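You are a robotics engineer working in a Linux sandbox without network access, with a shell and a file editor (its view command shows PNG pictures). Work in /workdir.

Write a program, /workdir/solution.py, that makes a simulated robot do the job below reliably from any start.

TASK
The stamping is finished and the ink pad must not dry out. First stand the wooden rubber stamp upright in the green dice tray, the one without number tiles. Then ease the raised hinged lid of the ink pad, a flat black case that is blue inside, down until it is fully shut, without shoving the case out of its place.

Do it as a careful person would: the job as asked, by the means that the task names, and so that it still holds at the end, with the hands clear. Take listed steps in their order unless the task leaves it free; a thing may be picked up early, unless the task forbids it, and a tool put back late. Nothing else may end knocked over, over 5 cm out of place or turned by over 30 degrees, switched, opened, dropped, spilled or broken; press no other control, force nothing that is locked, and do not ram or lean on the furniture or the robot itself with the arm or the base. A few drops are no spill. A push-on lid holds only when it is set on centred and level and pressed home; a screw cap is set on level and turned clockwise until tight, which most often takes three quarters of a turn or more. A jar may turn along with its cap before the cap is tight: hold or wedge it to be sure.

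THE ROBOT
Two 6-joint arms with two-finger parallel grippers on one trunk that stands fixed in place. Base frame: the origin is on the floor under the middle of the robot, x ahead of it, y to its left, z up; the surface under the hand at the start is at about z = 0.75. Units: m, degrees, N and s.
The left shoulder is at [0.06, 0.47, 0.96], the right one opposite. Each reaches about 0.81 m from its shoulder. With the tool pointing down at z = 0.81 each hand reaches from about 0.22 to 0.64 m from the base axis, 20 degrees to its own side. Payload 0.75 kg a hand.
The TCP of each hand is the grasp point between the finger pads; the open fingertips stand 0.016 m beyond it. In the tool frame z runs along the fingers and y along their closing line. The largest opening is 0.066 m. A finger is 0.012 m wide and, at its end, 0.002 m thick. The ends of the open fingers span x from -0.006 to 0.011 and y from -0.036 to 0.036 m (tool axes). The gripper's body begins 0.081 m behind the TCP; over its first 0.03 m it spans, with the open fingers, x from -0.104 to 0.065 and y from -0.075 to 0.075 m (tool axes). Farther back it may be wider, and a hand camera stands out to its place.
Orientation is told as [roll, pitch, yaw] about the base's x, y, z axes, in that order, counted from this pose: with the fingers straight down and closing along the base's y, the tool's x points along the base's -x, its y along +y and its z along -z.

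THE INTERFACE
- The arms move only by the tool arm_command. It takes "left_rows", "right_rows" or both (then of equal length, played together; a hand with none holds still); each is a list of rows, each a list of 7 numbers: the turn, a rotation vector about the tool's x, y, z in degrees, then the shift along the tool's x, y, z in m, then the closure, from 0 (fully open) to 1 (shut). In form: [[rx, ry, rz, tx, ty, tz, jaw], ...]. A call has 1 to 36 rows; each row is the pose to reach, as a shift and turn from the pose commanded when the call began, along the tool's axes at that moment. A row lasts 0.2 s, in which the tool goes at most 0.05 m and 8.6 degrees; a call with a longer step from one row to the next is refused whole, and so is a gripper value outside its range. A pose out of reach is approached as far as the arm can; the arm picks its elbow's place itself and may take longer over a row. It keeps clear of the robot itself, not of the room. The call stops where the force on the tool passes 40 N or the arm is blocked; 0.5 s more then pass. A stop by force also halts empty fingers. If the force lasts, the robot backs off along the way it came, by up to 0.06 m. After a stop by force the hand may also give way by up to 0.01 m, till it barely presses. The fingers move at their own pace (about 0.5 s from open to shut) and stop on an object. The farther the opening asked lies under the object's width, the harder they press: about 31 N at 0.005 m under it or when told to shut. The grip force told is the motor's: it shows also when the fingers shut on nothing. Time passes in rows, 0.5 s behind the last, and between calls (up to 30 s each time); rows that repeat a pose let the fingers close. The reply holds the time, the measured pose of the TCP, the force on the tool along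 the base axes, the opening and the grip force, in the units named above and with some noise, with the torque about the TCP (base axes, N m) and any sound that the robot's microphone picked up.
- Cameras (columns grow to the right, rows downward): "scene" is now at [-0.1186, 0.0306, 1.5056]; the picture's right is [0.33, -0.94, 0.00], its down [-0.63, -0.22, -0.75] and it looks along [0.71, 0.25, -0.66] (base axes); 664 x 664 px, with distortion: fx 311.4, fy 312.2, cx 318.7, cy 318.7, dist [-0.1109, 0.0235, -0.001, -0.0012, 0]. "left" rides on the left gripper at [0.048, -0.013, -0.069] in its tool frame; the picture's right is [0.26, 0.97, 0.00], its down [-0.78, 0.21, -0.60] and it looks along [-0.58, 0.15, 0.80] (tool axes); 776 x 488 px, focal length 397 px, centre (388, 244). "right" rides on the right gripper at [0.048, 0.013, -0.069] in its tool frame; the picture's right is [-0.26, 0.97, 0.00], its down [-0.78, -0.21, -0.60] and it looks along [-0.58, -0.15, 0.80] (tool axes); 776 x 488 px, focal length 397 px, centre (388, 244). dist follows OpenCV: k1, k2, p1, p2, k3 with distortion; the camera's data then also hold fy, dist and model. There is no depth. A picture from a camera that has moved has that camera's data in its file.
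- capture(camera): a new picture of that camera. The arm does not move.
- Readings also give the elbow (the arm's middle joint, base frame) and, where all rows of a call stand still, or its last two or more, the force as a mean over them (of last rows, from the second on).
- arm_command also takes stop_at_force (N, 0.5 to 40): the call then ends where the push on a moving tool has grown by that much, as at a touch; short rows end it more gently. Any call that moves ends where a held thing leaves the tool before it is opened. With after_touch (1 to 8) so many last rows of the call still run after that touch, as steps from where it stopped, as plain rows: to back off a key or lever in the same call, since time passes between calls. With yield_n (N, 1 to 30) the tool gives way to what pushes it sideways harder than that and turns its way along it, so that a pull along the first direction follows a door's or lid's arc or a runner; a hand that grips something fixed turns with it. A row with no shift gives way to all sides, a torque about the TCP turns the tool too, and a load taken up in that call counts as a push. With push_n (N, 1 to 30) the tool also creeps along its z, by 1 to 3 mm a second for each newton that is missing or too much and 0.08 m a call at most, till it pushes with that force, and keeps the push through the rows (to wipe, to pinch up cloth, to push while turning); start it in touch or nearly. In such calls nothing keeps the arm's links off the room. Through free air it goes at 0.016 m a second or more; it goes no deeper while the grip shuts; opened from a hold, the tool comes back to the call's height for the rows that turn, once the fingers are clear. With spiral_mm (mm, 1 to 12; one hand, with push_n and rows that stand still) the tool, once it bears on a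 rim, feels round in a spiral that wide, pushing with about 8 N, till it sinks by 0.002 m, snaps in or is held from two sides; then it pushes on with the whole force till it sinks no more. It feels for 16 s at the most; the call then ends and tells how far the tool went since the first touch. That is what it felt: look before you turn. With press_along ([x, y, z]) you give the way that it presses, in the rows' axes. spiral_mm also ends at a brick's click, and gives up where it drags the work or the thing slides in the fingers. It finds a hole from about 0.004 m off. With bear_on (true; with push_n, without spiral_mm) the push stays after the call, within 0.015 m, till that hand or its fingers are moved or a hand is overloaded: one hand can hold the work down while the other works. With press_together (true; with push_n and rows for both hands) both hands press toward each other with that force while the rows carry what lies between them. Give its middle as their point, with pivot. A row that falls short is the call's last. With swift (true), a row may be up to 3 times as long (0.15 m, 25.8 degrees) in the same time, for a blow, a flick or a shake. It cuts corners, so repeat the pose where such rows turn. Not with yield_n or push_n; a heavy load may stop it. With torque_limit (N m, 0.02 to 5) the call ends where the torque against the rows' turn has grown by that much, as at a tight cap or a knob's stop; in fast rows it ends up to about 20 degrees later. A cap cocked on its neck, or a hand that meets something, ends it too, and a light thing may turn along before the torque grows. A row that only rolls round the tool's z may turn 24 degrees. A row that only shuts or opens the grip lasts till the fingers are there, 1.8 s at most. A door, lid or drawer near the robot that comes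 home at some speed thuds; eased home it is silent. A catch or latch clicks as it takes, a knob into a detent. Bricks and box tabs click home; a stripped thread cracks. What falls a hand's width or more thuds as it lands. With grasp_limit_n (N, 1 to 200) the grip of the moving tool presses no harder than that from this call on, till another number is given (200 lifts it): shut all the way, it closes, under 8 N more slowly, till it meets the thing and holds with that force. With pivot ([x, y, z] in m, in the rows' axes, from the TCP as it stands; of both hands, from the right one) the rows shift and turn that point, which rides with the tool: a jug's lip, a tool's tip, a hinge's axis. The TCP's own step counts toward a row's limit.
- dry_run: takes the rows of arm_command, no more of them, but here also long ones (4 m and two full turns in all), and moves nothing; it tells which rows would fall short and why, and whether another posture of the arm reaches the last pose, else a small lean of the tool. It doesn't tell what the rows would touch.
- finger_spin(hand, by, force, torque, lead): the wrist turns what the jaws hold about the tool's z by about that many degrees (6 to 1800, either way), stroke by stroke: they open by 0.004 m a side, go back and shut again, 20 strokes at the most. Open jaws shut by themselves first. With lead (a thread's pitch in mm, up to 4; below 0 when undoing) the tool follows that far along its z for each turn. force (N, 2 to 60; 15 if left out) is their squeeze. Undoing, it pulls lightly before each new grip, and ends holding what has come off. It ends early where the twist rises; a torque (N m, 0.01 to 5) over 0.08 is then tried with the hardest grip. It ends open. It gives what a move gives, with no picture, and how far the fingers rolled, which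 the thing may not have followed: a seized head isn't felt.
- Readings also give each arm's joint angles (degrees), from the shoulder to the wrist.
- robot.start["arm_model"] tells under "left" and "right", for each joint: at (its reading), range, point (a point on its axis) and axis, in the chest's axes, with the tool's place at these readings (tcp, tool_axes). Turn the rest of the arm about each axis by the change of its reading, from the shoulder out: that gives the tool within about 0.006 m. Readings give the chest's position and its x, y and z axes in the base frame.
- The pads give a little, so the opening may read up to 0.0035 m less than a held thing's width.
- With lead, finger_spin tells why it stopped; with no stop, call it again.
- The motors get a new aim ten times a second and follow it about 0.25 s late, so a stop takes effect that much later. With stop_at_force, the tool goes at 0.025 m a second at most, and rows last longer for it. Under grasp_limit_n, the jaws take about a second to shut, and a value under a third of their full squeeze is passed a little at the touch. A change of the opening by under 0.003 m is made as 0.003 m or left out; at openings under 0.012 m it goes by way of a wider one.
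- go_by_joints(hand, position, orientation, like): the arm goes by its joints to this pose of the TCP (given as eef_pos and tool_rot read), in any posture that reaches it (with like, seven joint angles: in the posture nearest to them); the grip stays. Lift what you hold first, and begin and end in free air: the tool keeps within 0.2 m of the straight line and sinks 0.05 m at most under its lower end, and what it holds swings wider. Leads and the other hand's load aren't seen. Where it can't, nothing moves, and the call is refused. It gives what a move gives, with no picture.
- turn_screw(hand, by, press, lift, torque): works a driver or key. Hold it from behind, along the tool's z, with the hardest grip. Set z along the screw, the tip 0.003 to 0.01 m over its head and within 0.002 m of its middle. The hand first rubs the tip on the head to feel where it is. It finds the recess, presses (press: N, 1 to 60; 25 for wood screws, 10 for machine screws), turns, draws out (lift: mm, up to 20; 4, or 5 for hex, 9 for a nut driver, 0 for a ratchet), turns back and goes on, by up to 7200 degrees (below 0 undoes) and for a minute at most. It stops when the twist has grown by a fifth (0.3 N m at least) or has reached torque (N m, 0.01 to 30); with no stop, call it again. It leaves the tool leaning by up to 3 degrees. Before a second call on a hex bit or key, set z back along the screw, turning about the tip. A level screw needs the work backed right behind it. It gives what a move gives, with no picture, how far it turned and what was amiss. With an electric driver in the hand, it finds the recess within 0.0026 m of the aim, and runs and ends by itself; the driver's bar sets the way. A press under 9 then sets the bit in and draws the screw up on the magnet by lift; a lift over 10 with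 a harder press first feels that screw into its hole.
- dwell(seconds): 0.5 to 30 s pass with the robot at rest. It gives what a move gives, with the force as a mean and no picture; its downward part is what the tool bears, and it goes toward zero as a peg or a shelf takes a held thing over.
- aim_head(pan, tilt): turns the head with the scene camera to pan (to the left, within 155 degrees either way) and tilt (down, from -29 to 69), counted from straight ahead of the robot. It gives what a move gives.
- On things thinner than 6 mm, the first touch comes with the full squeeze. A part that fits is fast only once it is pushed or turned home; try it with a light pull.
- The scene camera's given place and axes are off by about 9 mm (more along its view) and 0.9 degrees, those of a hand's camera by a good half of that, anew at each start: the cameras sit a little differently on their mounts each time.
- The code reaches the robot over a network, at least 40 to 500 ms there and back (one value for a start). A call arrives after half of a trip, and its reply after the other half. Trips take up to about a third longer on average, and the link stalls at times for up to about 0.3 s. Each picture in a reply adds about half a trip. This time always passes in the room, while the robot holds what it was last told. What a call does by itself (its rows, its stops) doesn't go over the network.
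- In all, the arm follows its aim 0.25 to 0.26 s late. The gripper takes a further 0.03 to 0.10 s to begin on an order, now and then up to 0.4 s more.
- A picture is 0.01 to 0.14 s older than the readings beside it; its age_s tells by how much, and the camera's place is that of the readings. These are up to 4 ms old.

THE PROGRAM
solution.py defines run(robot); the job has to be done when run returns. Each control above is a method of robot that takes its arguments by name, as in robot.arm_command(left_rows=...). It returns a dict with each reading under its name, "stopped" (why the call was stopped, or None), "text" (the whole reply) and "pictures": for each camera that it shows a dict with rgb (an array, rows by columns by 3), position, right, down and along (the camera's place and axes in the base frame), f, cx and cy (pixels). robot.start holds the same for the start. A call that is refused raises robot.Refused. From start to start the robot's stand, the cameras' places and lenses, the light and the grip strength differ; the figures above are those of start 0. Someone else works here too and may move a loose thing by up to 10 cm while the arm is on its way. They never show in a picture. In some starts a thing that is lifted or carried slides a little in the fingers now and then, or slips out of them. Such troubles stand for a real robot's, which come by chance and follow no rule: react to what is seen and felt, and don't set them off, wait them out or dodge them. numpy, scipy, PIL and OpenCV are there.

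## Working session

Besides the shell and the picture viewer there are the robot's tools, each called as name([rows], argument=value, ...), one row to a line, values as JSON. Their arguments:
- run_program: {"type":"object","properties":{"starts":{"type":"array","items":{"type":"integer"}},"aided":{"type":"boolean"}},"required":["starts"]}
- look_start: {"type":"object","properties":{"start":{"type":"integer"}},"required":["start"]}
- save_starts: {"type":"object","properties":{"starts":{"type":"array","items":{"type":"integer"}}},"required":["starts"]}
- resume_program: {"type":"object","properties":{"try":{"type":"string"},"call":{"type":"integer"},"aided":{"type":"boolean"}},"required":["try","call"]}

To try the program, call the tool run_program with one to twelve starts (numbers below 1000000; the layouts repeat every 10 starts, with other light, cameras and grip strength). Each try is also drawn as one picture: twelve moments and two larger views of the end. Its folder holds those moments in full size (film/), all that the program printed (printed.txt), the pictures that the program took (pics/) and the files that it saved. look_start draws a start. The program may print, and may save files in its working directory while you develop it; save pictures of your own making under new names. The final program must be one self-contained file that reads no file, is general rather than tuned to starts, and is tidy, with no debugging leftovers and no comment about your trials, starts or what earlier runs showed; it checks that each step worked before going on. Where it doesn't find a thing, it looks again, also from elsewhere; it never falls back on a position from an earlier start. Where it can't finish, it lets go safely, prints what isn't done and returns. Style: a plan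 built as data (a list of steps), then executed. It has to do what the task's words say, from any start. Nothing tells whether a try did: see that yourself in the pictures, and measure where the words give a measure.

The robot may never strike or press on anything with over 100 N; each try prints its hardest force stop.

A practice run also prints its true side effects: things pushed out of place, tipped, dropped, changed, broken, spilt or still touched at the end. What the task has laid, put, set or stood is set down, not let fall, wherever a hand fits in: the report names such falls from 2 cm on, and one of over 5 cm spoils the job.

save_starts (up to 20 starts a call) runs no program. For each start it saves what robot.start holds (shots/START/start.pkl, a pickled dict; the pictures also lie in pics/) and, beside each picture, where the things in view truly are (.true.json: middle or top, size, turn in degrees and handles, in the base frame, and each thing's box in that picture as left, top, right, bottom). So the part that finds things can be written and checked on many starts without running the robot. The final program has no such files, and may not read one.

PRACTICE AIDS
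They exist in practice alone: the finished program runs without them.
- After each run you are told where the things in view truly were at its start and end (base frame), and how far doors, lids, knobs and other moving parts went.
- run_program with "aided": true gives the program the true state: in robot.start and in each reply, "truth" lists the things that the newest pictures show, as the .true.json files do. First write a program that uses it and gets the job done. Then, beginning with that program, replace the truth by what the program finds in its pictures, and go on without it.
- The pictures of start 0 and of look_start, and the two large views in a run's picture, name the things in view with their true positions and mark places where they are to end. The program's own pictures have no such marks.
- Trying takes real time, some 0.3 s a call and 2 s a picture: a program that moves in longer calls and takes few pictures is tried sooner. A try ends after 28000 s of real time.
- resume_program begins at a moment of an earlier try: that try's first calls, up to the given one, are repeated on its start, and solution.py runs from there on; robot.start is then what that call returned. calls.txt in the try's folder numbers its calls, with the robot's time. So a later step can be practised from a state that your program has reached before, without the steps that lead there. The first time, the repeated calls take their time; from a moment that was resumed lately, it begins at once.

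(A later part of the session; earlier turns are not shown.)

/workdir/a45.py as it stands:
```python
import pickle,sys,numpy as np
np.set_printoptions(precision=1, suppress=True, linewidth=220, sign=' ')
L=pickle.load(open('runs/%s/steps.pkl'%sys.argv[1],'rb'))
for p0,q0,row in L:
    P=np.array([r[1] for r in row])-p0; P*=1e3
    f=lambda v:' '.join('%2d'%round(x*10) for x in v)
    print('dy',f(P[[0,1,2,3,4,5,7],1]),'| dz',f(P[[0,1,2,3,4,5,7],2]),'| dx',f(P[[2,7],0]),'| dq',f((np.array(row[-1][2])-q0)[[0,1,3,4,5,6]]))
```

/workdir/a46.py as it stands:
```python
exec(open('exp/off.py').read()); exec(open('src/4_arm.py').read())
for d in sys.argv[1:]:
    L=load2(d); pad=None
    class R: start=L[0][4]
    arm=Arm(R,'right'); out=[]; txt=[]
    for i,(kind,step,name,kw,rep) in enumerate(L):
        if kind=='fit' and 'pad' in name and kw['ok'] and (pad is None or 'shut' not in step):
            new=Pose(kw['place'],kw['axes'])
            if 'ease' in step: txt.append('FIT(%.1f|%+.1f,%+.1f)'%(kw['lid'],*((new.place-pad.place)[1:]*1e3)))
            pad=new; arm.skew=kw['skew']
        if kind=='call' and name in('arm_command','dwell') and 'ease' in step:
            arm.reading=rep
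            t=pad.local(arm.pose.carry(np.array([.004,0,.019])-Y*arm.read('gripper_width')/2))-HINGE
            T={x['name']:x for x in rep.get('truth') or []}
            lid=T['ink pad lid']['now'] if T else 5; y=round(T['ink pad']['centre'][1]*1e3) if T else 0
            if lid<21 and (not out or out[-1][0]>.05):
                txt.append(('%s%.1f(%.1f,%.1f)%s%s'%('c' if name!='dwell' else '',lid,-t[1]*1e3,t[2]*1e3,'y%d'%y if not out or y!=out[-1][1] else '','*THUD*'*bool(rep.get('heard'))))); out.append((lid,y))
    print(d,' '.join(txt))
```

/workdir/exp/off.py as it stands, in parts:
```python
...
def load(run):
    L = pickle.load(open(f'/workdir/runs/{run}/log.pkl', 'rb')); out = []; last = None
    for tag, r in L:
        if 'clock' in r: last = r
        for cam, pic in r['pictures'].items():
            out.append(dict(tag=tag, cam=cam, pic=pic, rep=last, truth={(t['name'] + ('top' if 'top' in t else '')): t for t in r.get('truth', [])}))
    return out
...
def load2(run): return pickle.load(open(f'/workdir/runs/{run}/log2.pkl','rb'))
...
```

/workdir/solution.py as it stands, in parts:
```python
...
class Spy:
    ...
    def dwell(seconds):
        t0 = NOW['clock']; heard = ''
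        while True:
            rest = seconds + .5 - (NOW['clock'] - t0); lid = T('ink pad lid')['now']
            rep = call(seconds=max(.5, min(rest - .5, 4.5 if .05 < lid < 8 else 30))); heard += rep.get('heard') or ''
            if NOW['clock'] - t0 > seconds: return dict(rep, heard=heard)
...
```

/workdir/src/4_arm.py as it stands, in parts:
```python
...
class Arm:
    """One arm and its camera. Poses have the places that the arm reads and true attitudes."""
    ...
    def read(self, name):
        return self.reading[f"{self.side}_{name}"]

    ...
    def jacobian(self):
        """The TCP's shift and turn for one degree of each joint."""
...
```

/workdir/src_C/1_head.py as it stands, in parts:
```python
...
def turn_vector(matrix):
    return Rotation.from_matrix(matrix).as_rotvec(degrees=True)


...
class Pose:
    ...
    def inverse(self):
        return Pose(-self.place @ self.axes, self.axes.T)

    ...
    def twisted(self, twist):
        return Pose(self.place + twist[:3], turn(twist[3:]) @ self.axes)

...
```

run_program(starts=[65,201,202,31,100,68], aided=true)

```text
start 65: the program ran to its end; ended at 1001 s after 311 calls; force stops 0; side effects: none; picture: runs/047_start65/film.png
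truly, at the start (base frame, m): rubber stamp middle [0.32, -0.09, 0.801], turned 0.0 degrees; dice tray top [0.35, 0.12, 0.756], turned -2.0 degrees; ink pad lid middle [0.32, -0.036, 0.792], turned to 111.3 degrees (shut 0.0, open 150.0); dice tray middle [0.35, 0.12, 0.769], turned 0.0 degrees; ink pad middle [0.32, -0.09, 0.756], turned 0.0 degrees; dice tower middle [0.33, -0.56, 0.865], turned -90.0 degrees; blue die middle [0.611, 0.127, 0.759], turned -83.0 degrees; blue die middle [0.612, 0.108, 0.759], turned -86.0 degrees; pen cap middle [0.601, 0.224, 0.756], turned 77.0 degrees; folded card leaf middle [0.601, 0.253, 0.764], turned to 0.6 degrees (shut -50.0, open 120.0); folded card middle [0.608, 0.251, 0.75], turned -104.0 degrees; card box right tab middle [0.674, -0.156, 0.76], turned to 80.0 degrees (shut 90.0, open 95.0); black sketch pen middle [0.609, 0.281, 0.755], turned 77.0 degrees; card box tongue middle [0.694, -0.136, 0.769], turned to -7.0 degrees (shut 0.0, open 95.0); card box flap middle [0.693, -0.135, 0.758], turned to 37.0 degrees (shut 0.0, open 90.0)
truly, at the end (base frame, m): rubber stamp middle [0.382, 0.131, 0.795], turned 8.0 degrees; dice tray top [0.35, 0.12, 0.756], turned -2.0 degrees; ink pad lid middle [0.32, -0.086, 0.764], turned to -0.0 degrees (shut 0.0, open 150.0); ink pad middle [0.32, -0.086, 0.756], turned 1.0 degrees; dice tray middle [0.35, 0.12, 0.769], turned 0.0 degrees; blue die middle [0.612, 0.108, 0.759], turned -86.0 degrees; blue die middle [0.611, 0.127, 0.759], turned -83.0 degrees; card box right tab middle [0.674, -0.156, 0.76], turned to 80.0 degrees (shut 90.0, open 95.0); card box tongue middle [0.694, -0.136, 0.769], turned to -7.0 degrees (shut 0.0, open 95.0); card box flap middle [0.693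, -0.135, 0.758], turned to 37.0 degrees (shut 0.0, open 90.0)
truly, parts that move: ink pad lid turns from 0 (shut) to 150 (open) degrees: 111.3 at the start, 0 to 111.4 on the way, -0 at the end; folded card leaf turns from -50 (shut) to 120 (open) degrees: 0.6 at the start, 0.6 to 0.6 on the way, 0.6 at the end; card box right tab turns from 90 (shut) to 95 (open) degrees: 80 at the start, 80 to 80 on the way, 80 at the end; card box tongue turns from 0 (shut) to 95 (open) degrees: -7 at the start, -7 to -7 on the way, -7 at the end; card box flap turns from 0 (shut) to 90 (open) degrees: 37 at the start, 37 to 37 on the way, 37 at the end
The stamp stands in the tray and the ink pad is shut.

start 201: the program ran to its end; ended at 980 s after 301 calls; force stops 0; side effects: none; picture: runs/047_start201/film.png
truly, at the start (base frame, m): rubber stamp middle [0.32, -0.09, 0.801], turned 0.0 degrees; dice tray top [0.35, 0.12, 0.756], turned -2.0 degrees; ink pad lid middle [0.32, -0.036, 0.792], turned to 111.3 degrees (shut 0.0, open 150.0); dice tray middle [0.35, 0.12, 0.769], turned 0.0 degrees; ink pad middle [0.32, -0.09, 0.756], turned 0.0 degrees; blue die middle [0.611, 0.127, 0.759], turned -82.0 degrees; blue die middle [0.612, 0.108, 0.759], turned -85.0 degrees; pen cap middle [0.6, 0.224, 0.756], turned 77.0 degrees; folded card leaf middle [0.601, 0.253, 0.764], turned to 0.6 degrees (shut -50.0, open 120.0); folded card middle [0.608, 0.251, 0.75], turned -104.0 degrees; black sketch pen middle [0.609, 0.281, 0.755], turned 77.0 degrees
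truly, at the end (base frame, m): rubber stamp middle [0.378, 0.137, 0.795], turned 8.0 degrees; dice tray top [0.35, 0.12, 0.756], turned -2.0 degrees; ink pad lid middle [0.321, -0.084, 0.764], turned to -0.0 degrees (shut 0.0, open 150.0); ink pad middle [0.321, -0.084, 0.756], turned 1.0 degrees; dice tray middle [0.35, 0.12, 0.769], turned 0.0 degrees; blue die middle [0.612, 0.108, 0.759], turned -85.0 degrees; blue die middle [0.611, 0.127, 0.759], turned -82.0 degrees; card box right tab middle [0.674, -0.156, 0.76], turned to 80.0 degrees (shut 90.0, open 95.0); card box tongue middle [0.694, -0.136, 0.769], turned to -7.0 degrees (shut 0.0, open 95.0); card box flap middle [0.693, -0.135, 0.758], turned to 37.0 degrees (shut 0.0, open 90.0)
truly, parts that move: ink pad lid turns from 0 (shut) to 150 (open) degrees: 111.3 at the start, -0 to 111.4 on the way, -0 at the end; folded card leaf turns from -50 (shut) to 120 (open) degrees: 0.6 at the start, 0.6 to 0.6 on the way, 0.6 at the end; card box right tab turns from 90 (shut) to 95 (open) degrees: 80 at the start, 80 to 80 on the way, 80 at the end; card box tongue turns from 0 (shut) to 95 (open) degrees: -7 at the start, -7 to -7 on the way, -7 at the end; card box flap turns from 0 (shut) to 90 (open) degrees: 37 at the start, 37 to 37 on the way, 37 at the end
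The stamp stands in the tray and the ink pad is shut.

start 202: the program ran to its end; ended at 1034 s after 315 calls; force stops 0; side effects: none; picture: runs/047_start202/film.png
truly, at the start (base frame, m): rubber stamp middle [0.37, -0.14, 0.801], turned 0.0 degrees; dice tray top [0.4, 0.07, 0.756], turned -2.0 degrees; ink pad lid middle [0.37, -0.086, 0.792], turned to 111.3 degrees (shut 0.0, open 150.0); dice tray middle [0.4, 0.07, 0.769], turned 0.0 degrees; ink pad middle [0.37, -0.14, 0.756], turned 0.0 degrees; dice tower middle [0.38, -0.61, 0.865], turned -90.0 degrees; card box right tab middle [0.724, -0.206, 0.76], turned to 80.0 degrees (shut 90.0, open 95.0); blue die middle [0.662, 0.058, 0.759], turned -85.0 degrees; blue die middle [0.661, 0.077, 0.759], turned -82.0 degrees; card box tongue middle [0.744, -0.186, 0.769], turned to -7.0 degrees (shut 0.0, open 95.0); pen cap middle [0.65, 0.174, 0.756], turned 77.0 degrees; card box flap middle [0.743, -0.185, 0.758], turned to 37.0 degrees (shut 0.0, open 90.0); folded card leaf middle [0.651, 0.203, 0.764], turned to 0.6 degrees (shut -50.0, open 120.0); card box middle [0.774, -0.227, 0.76], turned -144.0 degrees; folded card middle [0.658, 0.201, 0.75], turned -104.0 degrees; black sketch pen middle [0.659, 0.231, 0.755], turned 77.0 degrees
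truly, at the end (base frame, m): rubber stamp middle [0.414, 0.085, 0.795], turned 10.0 degrees; dice tray top [0.4, 0.07, 0.756], turned -2.0 degrees; ink pad lid middle [0.37, -0.136, 0.764], turned to -0.0 degrees (shut 0.0, open 150.0); ink pad middle [0.37, -0.136, 0.756], turned 0.0 degrees; dice tray middle [0.4, 0.07, 0.769], turned 0.0 degrees; blue die middle [0.662, 0.058, 0.759], turned -85.0 degrees; blue die middle [0.661, 0.077, 0.759], turned -82.0 degrees; card box right tab middle [0.724, -0.206, 0.76], turned to 80.0 degrees (shut 90.0, open 95.0); card box tongue middle [0.744, -0.186, 0.769], turned to -7.0 degrees (shut 0.0, open 95.0); card box flap middle [0.743, -0.185, 0.758], turned to 37.0 degrees (shut 0.0, open 90.0)
truly, parts that move: ink pad lid turns from 0 (shut) to 150 (open) degrees: 111.3 at the start, -0 to 111.3 on the way, -0 at the end; card box right tab turns from 90 (shut) to 95 (open) degrees: 80 at the start, 80 to 80 on the way, 80 at the end; card box tongue turns from 0 (shut) to 95 (open) degrees: -7 at the start, -7 to -7 on the way, -7 at the end; card box flap turns from 0 (shut) to 90 (open) degrees: 37 at the start, 37 to 37 on the way, 37 at the end; folded card leaf turns from -50 (shut) to 120 (open) degrees: 0.6 at the start, 0.6 to 0.6 on the way, 0.6 at the end
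The stamp stands in the tray and the ink pad is shut.

start 31: the program ran to its end; ended at 1039 s after 319 calls; force stops 0; side effects: none; picture: runs/047_start31/film.png
truly, at the start (base frame, m): rubber stamp middle [0.32, -0.09, 0.801], turned 0.0 degrees; dice tray top [0.35, 0.12, 0.756], turned -2.0 degrees; ink pad lid middle [0.32, -0.036, 0.792], turned to 111.3 degrees (shut 0.0, open 150.0); dice tray middle [0.35, 0.12, 0.769], turned 0.0 degrees; ink pad middle [0.32, -0.09, 0.756], turned 0.0 degrees; blue die middle [0.611, 0.127, 0.759], turned -83.0 degrees; blue die middle [0.612, 0.108, 0.759], turned -86.0 degrees; pen cap middle [0.601, 0.224, 0.756], turned 77.0 degrees; folded card leaf middle [0.601, 0.253, 0.764], turned to 0.6 degrees (shut -50.0, open 120.0); folded card middle [0.608, 0.251, 0.75], turned -104.0 degrees; dice tower middle [0.33, -0.56, 0.865], turned -90.0 degrees; black sketch pen middle [0.609, 0.281, 0.755], turned 77.0 degrees; card box right tab middle [0.674, -0.156, 0.76], turned to 80.0 degrees (shut 90.0, open 95.0); card box tongue middle [0.694, -0.136, 0.769], turned to -7.0 degrees (shut 0.0, open 95.0); card box flap middle [0.693, -0.135, 0.758], turned to 37.0 degrees (shut 0.0, open 90.0)
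truly, at the end (base frame, m): rubber stamp middle [0.381, 0.138, 0.795], turned 7.0 degrees; dice tray top [0.35, 0.12, 0.756], turned -2.0 degrees; ink pad lid middle [0.32, -0.087, 0.764], turned to -0.0 degrees (shut 0.0, open 150.0); ink pad middle [0.32, -0.086, 0.756], turned 0.0 degrees; dice tray middle [0.35, 0.12, 0.769], turned 0.0 degrees; blue die middle [0.612, 0.108, 0.759], turned -86.0 degrees; blue die middle [0.611, 0.127, 0.759], turned -83.0 degrees; card box right tab middle [0.674, -0.156, 0.76], turned to 80.0 degrees (shut 90.0, open 95.0); card box tongue middle [0.694, -0.136, 0.769], turned to -7.0 degrees (shut 0.0, open 95.0); card box flap middle [0.693, -0.135, 0.758], turned to 37.0 degrees (shut 0.0, open 90.0)
truly, parts that move: ink pad lid turns from 0 (shut) to 150 (open) degrees: 111.3 at the start, 0 to 111.3 on the way, -0 at the end; folded card leaf turns from -50 (shut) to 120 (open) degrees: 0.6 at the start, 0.6 to 0.6 on the way, 0.6 at the end; card box right tab turns from 90 (shut) to 95 (open) degrees: 80 at the start, 80 to 80 on the way, 80 at the end; card box tongue turns from 0 (shut) to 95 (open) degrees: -7 at the start, -7 to -7 on the way, -7 at the end; card box flap turns from 0 (shut) to 90 (open) degrees: 37 at the start, 37 to 37 on the way, 37 at the end
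The stamp stands in the tray and the ink pad is shut.

start 100: the program ran to its end; ended at 965 s after 311 calls; force stops 0; side effects: none; picture: runs/047_start100/film.png
truly, at the start (base frame, m): rubber stamp middle [0.37, -0.04, 0.801], turned 0.0 degrees; dice tray top [0.4, 0.17, 0.756], turned -2.0 degrees; ink pad lid middle [0.37, 0.014, 0.792], turned to 111.3 degrees (shut 0.0, open 150.0); ink pad middle [0.37, -0.04, 0.756], turned 0.0 degrees; dice tray middle [0.4, 0.17, 0.769], turned 0.0 degrees; dice tower middle [0.38, -0.51, 0.865], turned -90.0 degrees; blue die middle [0.662, 0.158, 0.759], turned -86.0 degrees; blue die middle [0.661, 0.177, 0.759], turned -83.0 degrees
truly, at the end (base frame, m): rubber stamp middle [0.364, 0.152, 0.795], turned 7.0 degrees; dice tray top [0.4, 0.17, 0.756], turned -2.0 degrees; ink pad lid middle [0.37, -0.037, 0.764], turned to -0.0 degrees (shut 0.0, open 150.0); ink pad middle [0.37, -0.036, 0.756], turned 0.0 degrees; dice tray middle [0.4, 0.17, 0.769], turned 0.0 degrees; blue die middle [0.662, 0.158, 0.759], turned -86.0 degrees; blue die middle [0.661, 0.177, 0.759], turned -83.0 degrees; card box right tab middle [0.724, -0.106, 0.76], turned to 80.0 degrees (shut 90.0, open 95.0); card box tongue middle [0.744, -0.086, 0.769], turned to -7.0 degrees (shut 0.0, open 95.0); card box flap middle [0.743, -0.085, 0.758], turned to 37.0 degrees (shut 0.0, open 90.0)
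truly, parts that move: ink pad lid turns from 0 (shut) to 150 (open) degrees: 111.3 at the start, -0 to 111.4 on the way, -0 at the end; card box right tab turns from 90 (shut) to 95 (open) degrees: 80 at the start, 80 to 80 on the way, 80 at the end; card box tongue turns from 0 (shut) to 95 (open) degrees: -7 at the start, -7 to -7 on the way, -7 at the end; card box flap turns from 0 (shut) to 90 (open) degrees: 37 at the start, 37 to 37 on the way, 37 at the end; folded card leaf turns from -50 (shut) to 120 (open) degrees: 0.6 at the start, 0.6 to 0.6 on the way, 0.6 at the end
# heard ease the lid down thud 754.1
The lid came home with a thud.
The stamp stands in the tray and the ink pad is shut.

start 68: the program ran to its end; ended at 1039 s after 333 calls; force stops 0; side effects: none; picture: runs/047_start68/film.png
truly, at the start (base frame, m): rubber stamp middle [0.37, -0.04, 0.801], turned 0.0 degrees; dice tray top [0.4, 0.17, 0.756], turned -2.0 degrees; ink pad lid middle [0.37, 0.014, 0.792], turned to 111.3 degrees (shut 0.0, open 150.0); ink pad middle [0.37, -0.04, 0.756], turned 0.0 degrees; dice tray middle [0.4, 0.17, 0.769], turned 0.0 degrees; dice tower middle [0.38, -0.51, 0.865], turned -90.0 degrees; card box right tab middle [0.724, -0.106, 0.76], turned to 80.0 degrees (shut 90.0, open 95.0); card box tongue middle [0.744, -0.086, 0.769], turned to -7.0 degrees (shut 0.0, open 95.0); card box flap middle [0.743, -0.085, 0.758], turned to 37.0 degrees (shut 0.0, open 90.0); blue die middle [0.662, 0.158, 0.759], turned -86.0 degrees; blue die middle [0.661, 0.177, 0.759], turned -83.0 degrees; card box middle [0.774, -0.127, 0.76], turned -144.0 degrees; pen cap middle [0.651, 0.274, 0.756], turned 77.0 degrees
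truly, at the end (base frame, m): rubber stamp middle [0.374, 0.155, 0.795], turned 7.0 degrees; dice tray top [0.4, 0.17, 0.756], turned -2.0 degrees; ink pad lid middle [0.371, -0.036, 0.764], turned to -0.0 degrees (shut 0.0, open 150.0); ink pad middle [0.371, -0.036, 0.756], turned 1.0 degrees; dice tray middle [0.4, 0.17, 0.769], turned 0.0 degrees; blue die middle [0.662, 0.158, 0.759], turned -86.0 degrees; blue die middle [0.661, 0.177, 0.759], turned -83.0 degrees; card box right tab middle [0.724, -0.106, 0.76], turned to 80.0 degrees (shut 90.0, open 95.0); card box tongue middle [0.744, -0.086, 0.769], turned to -7.0 degrees (shut 0.0, open 95.0); card box flap middle [0.743, -0.085, 0.758], turned to 37.0 degrees (shut 0.0, open 90.0)
truly, parts that move: ink pad lid turns from 0 (shut) to 150 (open) degrees: 111.3 at the start, 0 to 111.3 on the way, -0 at the end; card box right tab turns from 90 (shut) to 95 (open) degrees: 80 at the start, 80 to 80 on the way, 80 at the end; card box tongue turns from 0 (shut) to 95 (open) degrees: -7 at the start, -7 to -7 on the way, -7 at the end; card box flap turns from 0 (shut) to 90 (open) degrees: 37 at the start, 37 to 37 on the way, 37 at the end; folded card leaf turns from -50 (shut) to 120 (open) degrees: 0.6 at the start, 0.6 to 0.6 on the way, 0.6 at the end
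The stamp stands in the tray and the ink pad is shut.
```

```bash
cd /workdir && python3 a46.py 047_start100 047_start65 047_start201 047_start202 047_start31 047_start68 | sed -e 's/FIT.*FIT([^)]*)//' | python3 -c "
import sys,re
for l in sys.stdin:
    t=l.split(); print(t[0],' '.join(x if (x[0]=='c' or 'y' in x or 'TH' in x or i%4==0) else x.split('(')[0] for i,x in enumerate(t[1:])))"
```

```text
047_start100 c10.9(70.4,8.9)y-39 c9.8(71.3,7.9) c8.5(72.6,7.0) 6.1 5.9(73.9,4.6) 5.7 5.5 5.4 5.2(74.0,3.9) 5.1 5.0 4.9 4.8(74.2,3.7) 4.7 4.6 4.5 c4.3(74.2,3.3) 4.2 4.1 3.9 3.8(74.2,2.2) 3.8 3.7 3.6 3.6(74.1,1.9) 3.5 3.4 3.4 3.3(74.0,1.5) 3.3 3.2 3.2 3.2(74.0,1.4) 3.1 3.1 c3.1(73.9,1.4) 3.1(73.8,1.4) 3.1(73.7,1.3)y-38 3.1 3.0 3.0(73.7,1.1) 2.9 2.9 2.8 2.7(73.7,1.0) 2.7 2.6 2.5 c2.5(73.6,0.7) 2.5 2.4(72.7,0.7)y-37 2.3 2.2(72.5,0.4) 2.1 2.0 1.9 1.8(72.3,-0.1) 1.7 1.6 1.6 1.5(72.3,-0.5) 1.4 1.3 1.3 1.2(72.3,-1.0) 1.1 1.1 1.0 1.0(72.3,-1.2) 0.9 0.9 0.8 0.8(72.3,-1.3) c0.6(72.3,-1.4)y-36*THUD* 0.1 -0.0
047_start65 c10.2(71.5,7.5)y-89 c9.4(71.5,6.9) 7.5 7.3 7.1(72.9,4.7) 7.0 6.8 6.7 6.6(73.3,4.0) 6.5 6.4 6.4 6.3(73.4,3.7) 6.2 6.1 c6.0(73.1,3.7) 5.3(73.5,3.3) 5.0 4.9 4.7 4.5(73.5,2.5) 4.4 4.2 3.9 3.7(73.9,2.0) 3.5 3.4 3.3 3.3(74.0,1.7) 3.2 3.1 3.1 3.0(74.1,1.6) 3.0 c3.0(73.8,1.7)y-88 3.1 2.7(73.4,1.5) 2.4 2.2 2.0 1.9(73.8,0.6) 1.7 1.6 1.5 1.4(73.9,0.1) 1.4 1.3 1.2 1.1(73.9,-0.1) 1.1 1.0 1.0 0.9(74.1,-0.2) c0.7(74.0,-0.2)y-87 0.6 0.5 0.5(73.7,-0.5) 0.4 0.4 0.3 0.3(73.5,-0.9) 0.2 0.2 0.2 0.1(73.5,-1.1) 0.1 0.0
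047_start201 c19.9(61.8,21.7)y-90 c11.6(70.6,10.3)y-88 c11.2(70.5,9.4)y-87 c10.0(70.8,8.5) 5.9(72.5,4.8) 5.6 5.4 5.2 5.0(73.0,4.0) 4.8 4.6 4.5 4.3(73.1,3.2) 4.2 4.1 4.0 3.9(73.3,2.9) 3.8 3.7 3.6 3.6(73.3,2.6) 3.5 3.5 c3.6(72.8,2.8)y-86 3.5(72.3,2.8) 3.2 3.0 2.8 2.6(72.8,2.1) 2.5 2.3 2.2 2.1(73.0,1.4) 2.0 1.9 1.8 1.8(73.1,1.1) 1.7 1.6 1.6 1.5(72.9,1.1) 1.5 c1.5(72.6,1.1) 1.4 1.3(72.4,0.9)y-85 1.3 1.2 1.1 1.1(72.4,0.3) 1.1 1.0 1.0 0.9(72.3,0.1) 0.9 0.9 c0.9(71.5,0.3) 0.9(71.0,0.3)y-84 0.8 0.7 0.5 0.4(70.8,-0.3) 0.2 0.1 -0.0
047_start202 c11.1(70.7,9.0) c9.6(71.7,8.1) c7.8(72.6,6.9) 7.4 7.1(72.9,6.2) 6.7 6.4 6.1 5.9(73.2,4.6) 5.7 5.5 5.4 5.2(73.4,4.0) 5.1 5.0 4.9 4.8(73.5,3.6) 4.7 4.6 4.5 4.5(73.5,3.3) 4.4 4.3 4.3 4.2(73.6,3.1) 4.2 4.1 c4.1(73.4,3.0) 4.1(73.3,3.0) 4.1 4.1 4.0(73.2,2.8)y-138 3.9(73.5,2.7) 3.9 3.8 3.7 3.6(73.6,2.3) 3.5 3.5 3.4 3.3(73.4,2.1) 3.3 3.2 3.2 3.1(73.5,2.0) 3.1 c3.1(72.9,1.9) 3.1 3.1(72.7,1.7) 3.0 2.9 2.8 2.8(72.7,1.3) 2.7 2.6 2.6 2.5(72.6,0.9) 2.4 2.4 2.3 2.3(72.5,0.8) 2.2 2.2(72.5,0.7)y-137 2.1 2.1(72.6,0.6) c2.2(72.1,0.7) 1.5 1.1 0.8(72.9,-0.2) 0.6 0.4 0.3 0.2(73.1,-0.6) 0.1 -0.0
047_start31 c13.7(69.8,9.7) c12.3(70.7,8.8) c10.7(71.2,7.7)y-89 6.4 6.1(73.8,4.5) 5.9 5.7 5.6 5.4(73.8,3.5) 5.3 5.1 5.0 4.9(73.9,3.3) 4.8 4.7 4.6 c4.6(73.8,3.1) 4.6 4.5(73.3,2.9)y-88 4.3 4.2(73.1,2.6) 4.1 4.0 3.9 3.8(72.9,2.1) 3.7 3.7 3.6 3.5(73.1,1.6) 3.4 3.3 3.3 3.2(73.1,1.3) 3.2 3.1 3.0 3.0(73.1,1.2) 2.9 2.9 2.9 2.8(73.2,1.1) c2.8(73.2,1.1) 2.7 2.6 2.5(73.2,0.8) 2.4 2.3 2.2 2.1(73.3,0.5) 2.0 1.9 1.8 1.8(73.4,0.5) 1.7 c1.6(73.1,0.4)y-87 1.6 1.6(72.8,0.4) 1.5 1.5 1.4 1.4(72.6,0.1) 1.3 1.3 1.2 1.2(72.5,-0.1) 1.1 1.1 1.0 1.0(72.5,-0.6) 0.9 0.9 0.8 0.8(72.6,-0.7) c0.7(72.2,-0.7)y-86 0.5 0.3 0.2(72.4,-1.1) 0.0
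047_start68 c12.5(70.9,10.7) c12.0(70.9,10.6)y-39 c10.9(71.4,9.2) c10.7(71.5,8.9) 8.0(72.8,5.4) 6.9 6.8 6.7 6.6(73.2,3.5) 6.4 6.3 6.3 6.2(73.4,3.0) 6.1 6.0 6.0 5.9(73.5,2.8) 5.9 5.8 5.8 5.7(73.3,2.6) 5.7 5.7 5.6 c5.6(73.1,2.6) 5.5 5.4 5.3 5.2(73.1,2.0) 5.1 5.0 4.9 4.8(73.0,1.5) 4.7 4.6 4.6 4.5(73.0,1.2) 4.4 4.4 4.3 4.3(73.2,1.0) 4.2 4.2 c4.2(73.1,0.9) 4.1(73.0,0.7) 4.1 4.0 3.9 3.9(72.9,0.4) 3.8 3.8 3.7 3.7(72.9,0.2) 3.6(72.9,0.3)y-38 3.6 3.5 c3.7(72.4,0.5) 3.6 3.5 3.3 3.1(72.0,-0.5) 3.0 2.8 2.7 2.6(72.1,-1.2) 2.4 2.3 2.2 2.1(72.1,-1.7) 1.9 1.8 1.8 1.7(72.3,-2.1)y-37 1.6 1.5 1.5 1.4(72.4,-2.3) 1.3 1.3 1.2 1.2(72.5,-2.4) c1.2(72.3,-2.3) 1.3 1.4(71.5,-2.2)y-36 1.3(71.3,-2.2) 1.2 1.2 1.1 1.0(71.2,-2.6) 1.0 0.9 0.8 0.7(71.1,-2.9) 0.7 0.6 0.5 0.5(71.1,-3.1) 0.4 0.3 0.3 c0.2(71.2,-3.3) 0.0
```

```bash
cd /workdir && cp -r src src_E; grep -n "arm_command" runs/047_start100/calls.txt | tail -12
cat > exp/r3.py <<'E'
import numpy as np
from scipy.spatial.transform import Rotation
def run(robot):
    R=Rotation.from_euler('xyz',robot.start['right_tool_rot'],degrees=True).as_matrix()@np.diag([-1.,1,-1]); out=[]
    def note(r,tag=''):
        T={t['name']:t for t in r['truth']}; lid=T['ink pad lid']['now']
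        out.append('%s%.1f%s'%(tag,lid,'*THUD*' if r.get('heard') else '')+(str(np.round((np.array(r['right_eef_pos'])-robot.start['right_eef_pos'])[1:]*1e3,1))+str(T['ink pad']['centre'][1]) if tag else '')); return lid
    def go(d,n,tag): return note(robot.arm_command(right_rows=[[0,0,0,*(R.T@np.array(d)*1e-3*i/n),1-.034/.066] for i in range(1,n+1)]),tag)
    for top in (1.0,1.5,2.5,4,7):
        lid=go([0,1.5,6],5,'up'); z=6
        for k in range(40):
            if lid>=top: break
            lid=note(robot.dwell(seconds=2))
            if k%4==3: lid=go([0,.3,1.5],2,'u'); z+=1.5
        go([0,-2,-z-6],1,'down'); go([0,1,6],1,'back')
        for _ in range(2): note(robot.dwell(seconds=30))
        out.append('\n')
    print(' '.join(out))
E
cp exp/r3.py solution.py
```

```text
285:285 850.2 s arm_command
290:290 946.2 s arm_command
292:292 949.0 s arm_command
294:294 951.9 s arm_command
296:296 953.4 s arm_command
298:298 956.0 s arm_command
300:300 958.2 s arm_command
302:302 959.6 s arm_command
305:305 961.6 s arm_command
307:307 962.6 s arm_command
309:309 964.0 s arm_command
311:311 965.4 s arm_command
```

```bash
cd /workdir && sed -n '274,286p' runs/047_start100/calls.txt
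```

```text
274 739.6 s dwell
275 744.6 s dwell
276 749.7 s dwell
277 749.7 s dry_run
278 754.1 s arm_command
279 759.1 s dwell
280 764.1 s dwell
281 784.7 s dwell
282 815.2 s dwell
283 845.8 s dwell
284 845.8 s dry_run
285 850.2 s arm_command
286 880.7 s dwell
```

resume_program(try="047_start100", call=283, aided=true)

```text
start 100: the program ran to its end; ended at 1651 s after 242 calls; force stops 0; side effects: ink pad lid is still touched; picture: runs/048_start100/film.png
truly, at the start (base frame, m): rubber stamp middle [0.37, -0.04, 0.801], turned 0.0 degrees; dice tray top [0.4, 0.17, 0.756], turned -2.0 degrees; ink pad lid middle [0.37, 0.014, 0.792], turned to 111.3 degrees (shut 0.0, open 150.0); ink pad middle [0.37, -0.04, 0.756], turned 0.0 degrees; dice tray middle [0.4, 0.17, 0.769], turned 0.0 degrees; dice tower middle [0.38, -0.51, 0.865], turned -90.0 degrees; blue die middle [0.662, 0.158, 0.759], turned -86.0 degrees; blue die middle [0.661, 0.177, 0.759], turned -83.0 degrees
truly, at the end (base frame, m): rubber stamp middle [0.364, 0.152, 0.795], turned 7.0 degrees; dice tray top [0.4, 0.17, 0.756], turned -2.0 degrees; ink pad lid middle [0.374, -0.026, 0.764], turned to -0.0 degrees (shut 0.0, open 150.0); ink pad middle [0.374, -0.026, 0.756], turned 0.0 degrees; dice tray middle [0.4, 0.17, 0.769], turned 0.0 degrees; blue die middle [0.662, 0.158, 0.759], turned -86.0 degrees; blue die middle [0.661, 0.177, 0.759], turned -83.0 degrees; card box flap middle [0.743, -0.085, 0.758], turned to 37.0 degrees (shut 0.0, open 90.0); card box tongue middle [0.744, -0.086, 0.769], turned to -7.0 degrees (shut 0.0, open 95.0); card box middle [0.774, -0.127, 0.76], turned -144.0 degrees; pen cap middle [0.651, 0.274, 0.756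], turned 77.0 degrees; playing card middle [0.756, 0.166, 0.77], turned -83.0 degrees; playing card middle [0.755, 0.167, 0.761], turned -83.0 degrees; playing card middle [0.757, 0.166, 0.771], turned -83.0 degrees; folded card leaf middle [0.651, 0.303, 0.764], turned to 0.6 degrees (shut -50.0, open 120.0)
truly, parts that move: ink pad lid turns from 0 (shut) to 150 (open) degrees: 111.3 at the start, -0 to 111.4 on the way, -0 at the end; card box right tab turns from 90 (shut) to 95 (open) degrees: 80 at the start, 80 to 80 on the way, 80 at the end; card box tongue turns from 0 (shut) to 95 (open) degrees: -7 at the start, -7 to -7 on the way, -7 at the end; card box flap turns from 0 (shut) to 90 (open) degrees: 37 at the start, 37 to 37 on the way, 37 at the end; folded card leaf turns from -50 (shut) to 120 (open) degrees: 0.6 at the start, 0.6 to 0.6 on the way, 0.6 at the end
up-0.0[-1.3 -0.5]-0.036 -0.0 -0.0 -0.0 -0.0 u-0.0[-0.8  0.5]-0.036 -0.0 -0.0 -0.0 0.2 u0.0[-0.2  2.1]-0.036 0.3 0.5 0.8 1.0 u0.5[-0.1  3.4]-0.036 0.8 1.1 down-0.0[3.5 1. ]-0.032 back-0.0[ 2.8 -0.1]-0.032 -0.0 -0.0 
 up-0.0[-0.7 -2.4]-0.032 -0.0 -0.0 -0.0 -0.0 u-0.0[0.4 0. ]-0.032 -0.0 -0.0 -0.0 -0.0 u-0.0[1.2 2. ]-0.032 -0.0 -0.0 -0.0 -0.0 u-0.0[1.3 3.1]-0.032 -0.0 -0.0 -0.0 -0.0 u-0.0[1.6 4.9]-0.032 -0.0 -0.0 0.1 0.3 u0.0[1.9 6.4]-0.032 0.3 0.5 0.8 1.0 u-0.0[2.  7.7]-0.032 -0.0 -0.0 -0.0 -0.0 u-0.0[2.1 9.2]-0.032 -0.0 -0.0 -0.0 -0.0 u-0.0[ 2.6 10.7]-0.032 -0.0 -0.0 -0.0 -0.0 u-0.0[ 2.8 12.2]-0.032 -0.0 -0.0 -0.0 -0.0 u-0.0[ 3.1 13.9]-0.032 down-0.0[ 8.  10.5]-0.029 back-0.0[ 7.5 10.2]-0.029 -0.0 -0.0 
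 up-0.0[6.3 9.6]-0.03 -0.0 -0.0 -0.0 -0.0 u-0.0[6.6 9.9]-0.03 -0.0 -0.0 -0.0 -0.0 u-0.0[ 6.7 10.2]-0.03 -0.0 -0.0 -0.0 -0.0 u-0.0[ 7.  10.5]-0.031 -0.0 -0.0 -0.0 -0.0 u-0.0[ 6.5 10.5]-0.031 -0.0 -0.0 -0.0 -0.0 u-0.0[ 6.3 10.5]-0.031 -0.0 -0.0 -0.0 -0.0 u-0.0[ 6.4 11. ]-0.031 -0.0 -0.0 -0.0 -0.0 u-0.0[ 6.5 11.8]-0.031 -0.0 -0.0 -0.0 -0.0 u-0.0[ 6.7 12.6]-0.031 -0.0 -0.0 -0.0 -0.0 u-0.0[ 6.7 13.6]-0.031 -0.0 -0.0 -0.0 -0.0 u-0.0[ 7.3 14.8]-0.031 down-0.0[12.1 11.1]-0.028 back-0.0[11.9 10.9]-0.028 -0.0 -0.0 
 up-0.0[10.8 10.8]-0.028 -0.0 -0.0 -0.0 -0.0 u-0.0[10.6 10.9]-0.029 -0.0 -0.0 -0.0 -0.0 u-0.0[10.5 11. ]-0.029 -0.0 -0.0 -0.0 -0.0 u-0.0[10.2 11. ]-0.029 -0.0 -0.0 -0.0 -0.0 u-0.0[10.2 11.2]-0.03 -0.0 -0.0 -0.0 -0.0 u-0.0[ 9.4 10.8]-0.03 -0.0 -0.0 -0.0 -0.0 u-0.0[ 9.4 11. ]-0.03 -0.0 -0.0 -0.0 -0.0 u-0.0[ 8.9 11.5]-0.03 -0.0 -0.0 -0.0 -0.0 u-0.0[ 9.2 12.6]-0.03 -0.0 -0.0 -0.0 -0.0 u-0.0[ 9.7 14. ]-0.03 -0.0 -0.0 -0.0 -0.0 u-0.0[10.  15.1]-0.03 down-0.0[15.  11.4]-0.027 back-0.0[14.7 11.2]-0.027 -0.0 -0.0 
 up-0.0[14.4 11.1]-0.028 -0.0 -0.0 -0.0 -0.0 u-0.0[13.6 11.1]-0.029 -0.0 -0.0 -0.0 -0.0 u-0.0[13.5 11.3]-0.029 -0.0 -0.0 -0.0 -0.0 u-0.0[13.5 11.3]-0.029 -0.0 -0.0 -0.0 -0.0 u-0.0[13.3 11.4]-0.029 -0.0 -0.0 -0.0 -0.0 u-0.0[12.8 11.4]-0.029 -0.0 -0.0 -0.0 -0.0 u-0.0[12.4 11.5]-0.029 -0.0 -0.0 -0.0 -0.0 u-0.0[12.7 12.2]-0.029 -0.0 -0.0 -0.0 -0.0 u-0.0[13.1 13.2]-0.029 -0.0 -0.0 -0.0 -0.0 u-0.0[13.2 14.3]-0.029 -0.0 -0.0 -0.0 -0.0 u-0.0[13.5 14.9]-0.029 down-0.0[17.9 11.1]-0.027 back-0.0[18.  11.1]-0.026 -0.0 -0.0
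```

```bash
cd /workdir; cat exp/off.py | head -40; python3 - <<'E'
exec(open('exp/off.py').read())
ims=[]
for d in ('047_start31','047_start202','047_start100','047_start65'):
    L=load2(d)
    p=[rep['pictures']['right'] for kind,step,name,kw,rep in L if kind=='call' and name=='capture' and 'ease' in step][-1]
    rgb=p['rgb'] if p['rgb'].ndim==3 else cv2.imdecode(p['rgb'],1)
    ims.append(cv2.resize((255*(rgb/255.)**.6).astype(np.uint8),None,fx=.8,fy=.8,interpolation=cv2.INTER_AREA))
cv2.imwrite('view/low11.png',np.vstack([np.hstack(ims[:2]),np.hstack(ims[2:])])[...,::-1])
E
```

```text
import pickle,glob,sys,time
for f in sorted(glob.glob('/workdir/src/[123]_*.py')): exec(open(f).read())
np.set_printoptions(precision=4, suppress=True, linewidth=170)
DOWN=np.diag([-1.,1,-1])
def toolR(rpy): return Rotation.from_euler('xyz', rpy, degrees=True).as_matrix() @ DOWN
def load(run):
    L = pickle.load(open(f'/workdir/runs/{run}/log.pkl', 'rb')); out = []; last = None
    for tag, r in L:
        if 'clock' in r: last = r
        for cam, pic in r['pictures'].items():
            out.append(dict(tag=tag, cam=cam, pic=pic, rep=last, truth={(t['name'] + ('top' if 'top' in t else '')): t for t in r.get('truth', [])}))
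    return out
def draw(view, model, pose, skew=None, im=None, rgb=None):
    v=view.skewed(view.skew if skew is None else skew)
    if im is None: im=(255*(rgb/255.)**.7).astype(np.uint8).copy()
    for layer,c in zip(model(pose),[(255,255,0),(0,255,255),(255,0,255)]):
        o=trace(v,layer)
        for p in v.project(o.points(layer)): cv2.circle(im,(int(p[0]*16),int(p[1]*16)),12,c,-1,cv2.LINE_AA,4)
    return im
def show(ims,cols=2,scale=.8,name='view/m.png'):
    ims=list(ims)
    while len(ims)%cols: ims.append(ims[0]*0)
    M=np.vstack([np.hstack(ims[i:i+cols]) for i in range(0,len(ims),cols)])
    cv2.imwrite('/workdir/'+name, cv2.resize(M[...,::-1],None,fx=scale,fy=scale,interpolation=cv2.INTER_AREA if scale<1 else cv2.INTER_CUBIC))
def load2(run): return pickle.load(open(f'/workdir/runs/{run}/log2.pkl','rb'))
def unpack(pic): return dict(pic, rgb=cv2.imdecode(pic['rgb'],-1))
def meas(rep,h='right'): return Pose(np.array(rep[h+'_eef_pos']),toolR(rep[h+'_tool_rot']))
def views(run):
    """(index, step, view, rgb, previous pad fit, next fit, truth, reading) for each hand picture after calibration"""
    L=load2(run); cal=[e[3] for e in L if e[0]=='cal'][-1]; mount=Pose(*cal['mount']); told=Pose(*cal['told'])
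    pad=None; skew=np.eye(3); rep=None; truth={}; out=[]; seen=False
    for i,(kind,step,name,kw,r) in enumerate(L):
        if kind=='cal': seen=True
        if kind=='fit' and 'pad' in name and kw['ok']: pad=Pose(kw['place'],kw['axes'],kw['lid']); skew=kw['skew']
        if kind!='call': continue
        for t in r.get('truth') or []: truth[t['name']+('top' if 'top' in t else '')]=t
        if 'clock' in r: rep=r
        if seen and 'right' in r['pictures']:
            p=unpack(r['pictures']['right'])
            v=View(p,camera_pose(p)@told.inverse,mount,skew,cal['cast'],finger_parts(rep['right_gripper_width'],0,.06))
```

View /workdir/view/low11.png

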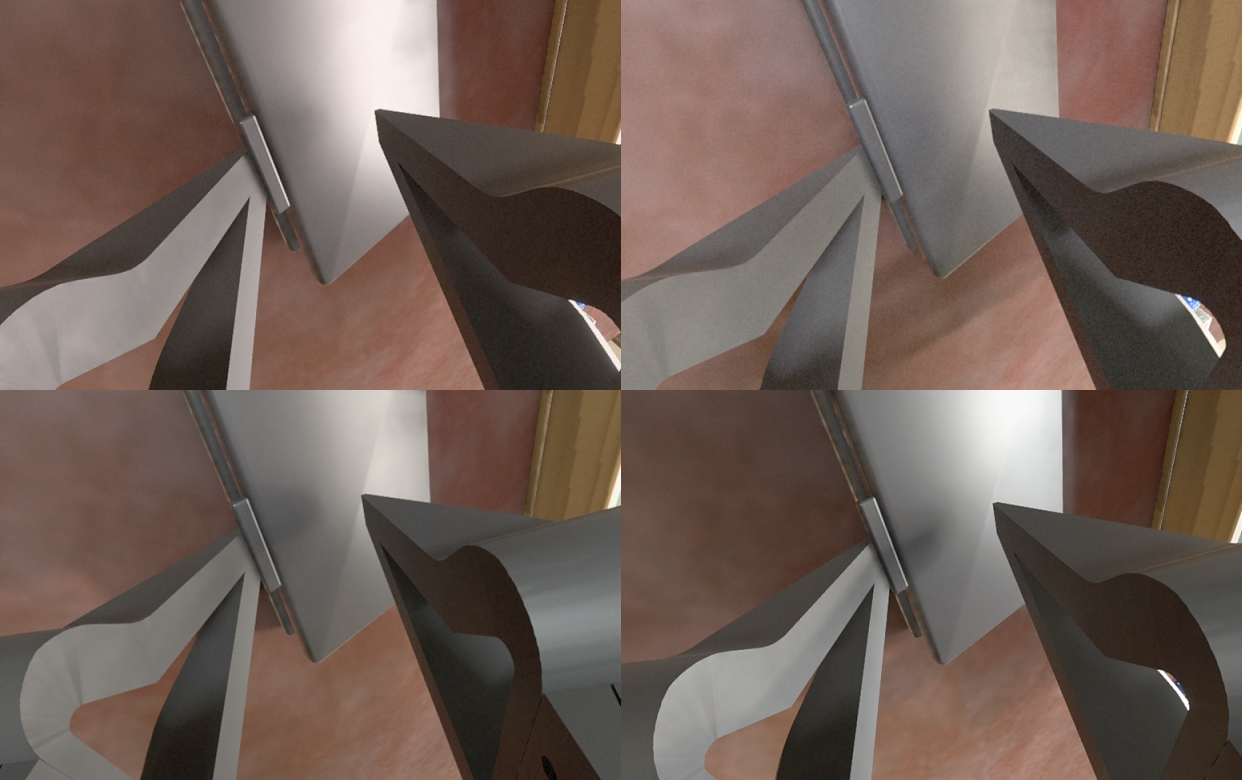

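```bash
cd /workdir && cat > exp/r4_tail.py <<'E'

import pickle
def run(robot):
    st=pickle.load(open('/workdir/exp/start65.pkl','rb')) if False else None
    arm=Arm.__new__(Arm); arm.side='right'; arm.reading=robot.start
    class Rb: start=dict(robot.start, arm_model=MODEL)
    Rb.start.update({'chest position':[0,0,.96],'chest axes':np.eye(3).tolist()})
    arm.robot=Rb
    def rows(twists):
        m=arm.measured; ch=[m.inverse@m.twisted(t) for t in twists]
        arm.reading=robot.arm_command(right_rows=[[*turn_vector(c.axes).tolist(),*c.place.tolist(),1-.034/.066] for c in ch]); return arm.reading
    def go(d,n): return rows([np.r_[np.array(d)*1e-3*i/n,0,0,0] for i in range(1,n+1)])
    go([0,-10,0],10); go([0,-5,55],20); go([0,0,-14],30)
    for _ in range(5): arm.reading=r=robot.dwell(seconds=30)
    L=[]
    for k in range(20):
        p0=np.array(r['right_eef_pos']); q0=np.array(r['right_joint angles']); row=[]
        J=arm.jacobian()[:,1]
        r=rows([J*a for a in (([-1.,.176] if k<8 else [.176]) if k<16 else [.7*(-1)**k])]); row.append(r)
        for s in (1,3,6,12,30,30,30): r=robot.dwell(seconds=s); row.append(r)
        arm.reading=r
        L.append((p0,q0,[(x['clock'],x['right_eef_pos'],x['right_joint angles'],x['right_tool_rot']) for x in row]))
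    pickle.dump(L,open('steps.pkl','wb')); print(J*[1e3,1e3,1e3,1,1,1])
E
python3 - <<'E'
import pickle
L=pickle.load(open('/workdir/runs/036_start65/log2.pkl','rb'))
m=L[0][4]['arm_model']; import json,numpy as np
m={'right':{k:np.array(v).tolist() for k,v in m['right'].items()}}
open('/workdir/solution.py','w').write(''.join(open('/workdir/src/'+f).read() for f in ('1_head.py','2_models.py','3_vision.py','4_arm.py'))+'MODEL=%r\n'%m+open('/workdir/exp/r4_tail.py').read())
print(m)
E
```

```text
{'right': {'at': [29.06, 4.23, 0.0, 86.92, -0.04, 89.46, 28.95], 'range': [[-175.0, 175.0], [-104.0, 70.0], [0.0, 0.0], [2.0, 178.0], [-175.0, 175.0], [-105.0, 126.0], [-175.0, 175.0]], 'point': [[0.06, -0.47, -0.0481], [0.06, -0.47, 0.0], [0.06, -0.47, 0.0], [0.1312, -0.4304, 0.2948], [0.306, -0.3333, 0.2908], [0.3934, -0.2847, 0.2888], [0.3925, -0.2853, 0.184]], 'axis': [[0.0, 0.0, 1.0], [-0.4857, 0.8741, 0.0], [0.0, 0.0, 0.0], [-0.4857, 0.8741, 0.0], [0.874, 0.4856, -0.0201], [-0.4857, 0.8741, -0.0006], [-0.0091, -0.0058, -0.9999]], 'slides': [False, False, False, False, False, False, False], 'tcp': [0.3917, -0.2859, 0.089], 'tool_axes': [[-1.0, -0.0011, 0.0083], [-0.0012, 1.0, -0.0058], [-0.0083, -0.0058, -0.9999]]}}
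```

resume_program(try="036_start65", call=246, aided=false)

```text
start 65: the program ran to its end; ended at 2908 s after 168 calls; force stops 0; side effects: none; picture: runs/049_start65/film.png
truly, at the start (base frame, m): rubber stamp middle [0.32, -0.09, 0.801], turned 0.0 degrees; dice tray top [0.35, 0.12, 0.756], turned -2.0 degrees; ink pad lid middle [0.32, -0.036, 0.792], turned to 111.3 degrees (shut 0.0, open 150.0); dice tray middle [0.35, 0.12, 0.769], turned 0.0 degrees; ink pad middle [0.32, -0.09, 0.756], turned 0.0 degrees; dice tower middle [0.33, -0.56, 0.865], turned -90.0 degrees; blue die middle [0.611, 0.127, 0.759], turned -83.0 degrees; blue die middle [0.612, 0.108, 0.759], turned -86.0 degrees; pen cap middle [0.601, 0.224, 0.756], turned 77.0 degrees; folded card leaf middle [0.601, 0.253, 0.764], turned to 0.6 degrees (shut -50.0, open 120.0); folded card middle [0.608, 0.251, 0.75], turned -104.0 degrees; card box right tab middle [0.674, -0.156, 0.76], turned to 80.0 degrees (shut 90.0, open 95.0); black sketch pen middle [0.609, 0.281, 0.755], turned 77.0 degrees; card box tongue middle [0.694, -0.136, 0.769], turned to -7.0 degrees (shut 0.0, open 95.0); card box flap middle [0.693, -0.135, 0.758], turned to 37.0 degrees (shut 0.0, open 90.0)
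truly, at the end (base frame, m): rubber stamp middle [0.382, 0.129, 0.795], turned 8.0 degrees; dice tray top [0.35, 0.12, 0.756], turned -2.0 degrees; ink pad lid middle [0.32, -0.09, 0.764], turned to -0.0 degrees (shut 0.0, open 150.0); ink pad middle [0.32, -0.089, 0.756], turned 0.0 degrees; dice tray middle [0.35, 0.12, 0.769], turned 0.0 degrees; card box tongue middle [0.694, -0.136, 0.769], turned to -7.0 degrees (shut 0.0, open 95.0); blue die middle [0.612, 0.108, 0.759], turned -86.0 degrees; blue die middle [0.611, 0.127, 0.759], turned -83.0 degrees; card box middle [0.724, -0.177, 0.76], turned -144.0 degrees; dice tower middle [0.33, -0.56, 0.865], turned -90.0 degrees
truly, parts that move: ink pad lid turns from 0 (shut) to 150 (open) degrees: 111.3 at the start, -0 to 111.3 on the way, -0 at the end; folded card leaf turns from -50 (shut) to 120 (open) degrees: 0.6 at the start, 0.6 to 0.6 on the way, 0.6 at the end; card box right tab turns from 90 (shut) to 95 (open) degrees: 80 at the start, 80 to 80 on the way, 80 at the end; card box tongue turns from 0 (shut) to 95 (open) degrees: -7 at the start, -7 to -7 on the way, -7 at the end; card box flap turns from 0 (shut) to 90 (open) degrees: 37 at the start, 37 to 37 on the way, 37 at the end
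[-2.16465257 -2.04694263 -7.19190759 -0.68706019  0.72656975  0.        ]
```

```bash
cd /workdir && python3 a45.py 049_start65
```

```text
dy  4 -1  2  5  5  2  1 | dz  2  0  2  2 -1 -10 -14 | dx  5  7 | dq  0  3 -3 -4  1  0
dy  4  0 -1 -1 -2 -2 -2 | dz  2  0 -1 -1 -2 -5 -6 | dx  0 -10 | dq  0  0  0  0  2  0
dy  0 -1 -3 -5 -6 -7 -8 | dz  1  0 -4 -8 -13 -18 -23 | dx 11  2 | dq  2  2  1 -3 -5  3
dy  9  8  4  2 -2 -6 -7 | dz  3  2 -1 -3 -7 -12 -17 | dx -6 -15 | dq -1  2  3  8 -1 -6
dy  1  2  4  3 -1  0  0 | dz  1  1  2  1 -3 -7 -11 | dx  3  3 | dq -2  3 -2  1  2 -2
dy -7 -2 -2 -2  0  0 -1 | dz -4 -2 -2 -3 -3 -6 -7 | dx  6  3 | dq  1  1 -1 -3  0  4
dy -3 -6 -5 -5 -7 -13 -14 | dz -5 -6 -5 -5 -8 -13 -18 | dx  0 -1 | dq -1  3  0 -1  2 -2
dy  6  4  3  6  4  2  2 | dz  2  1  0 -4 -7 -10 -14 | dx  3 -7 | dq  0  1  1  1 -1 -2
dy  1  1  1 -1 -1 -1 -2 | dz  1  0 -1 -4 -7 -10 -13 | dx  0  1 | dq  0  2  0  2 -1 -1
dy  0 -1  0 -1 -1 -2 -1 | dz  0 -1 -3 -5 -6 -5 -5 | dx -9 -10 | dq  1  0  2  2 -2 -1
dy -5 -3  1  3  4  1  0 | dz -2 -1  1  1 -1 -12 -17 | dx  3 -1 | dq  0  3 -3 -4  2  3
dy  1  1  2  2  2  1  0 | dz  0  0  0 -2 -5 -9 -13 | dx -3 -4 | dq  0  2  0  2 -1 -1
dy -3 -3 -3 -4 -6 -7 -9 | dz -1 -1 -1 -2 -5 -9 -13 | dx  1 -1 | dq -1  2 -1 -3  2  2
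dy  2  1  0 -1  0  0 -3 | dz  1  0 -1 -3 -9 -13 -13 | dx  0 -2 | dq  1  2  1  2 -2 -1
dy -1 -3 -7 -6 -5 -6 -7 | dz  0 -2 -5 -4 -5 -8 -10 | dx -6 -8 | dq -1  2 -1 -3  4  3
dy  1  1  1  1  0  0  0 | dz  1  0 -3 -5 -8 -13 -16 | dx  1  1 | dq  1  1  1  2 -3 -1
dy  2 -1 -6 -9 -15 -7 -14 | dz -1 -5 -10 -19 -28 -33 -45 | dx -7 -14 | dq  0  6  1  1 -2 -3
dy -2 -1  0  4  4  8 13 | dz -2  0  3  9 18 27 41 | dx  1  6 | dq  1 -6  0 -2  0  6
dy  1  0 -2 -6 -11 -7 -10 | dz  1 -1 -5 -14 -24 -32 -43 | dx -3 -14 | dq  0  6  1  1  0 -1
dy -5 -4  0  3  8 10 10 | dz -3  0  5 14 23 34 44 | dx -1 13 | dq -1 -6 -2 -3  3  2
```

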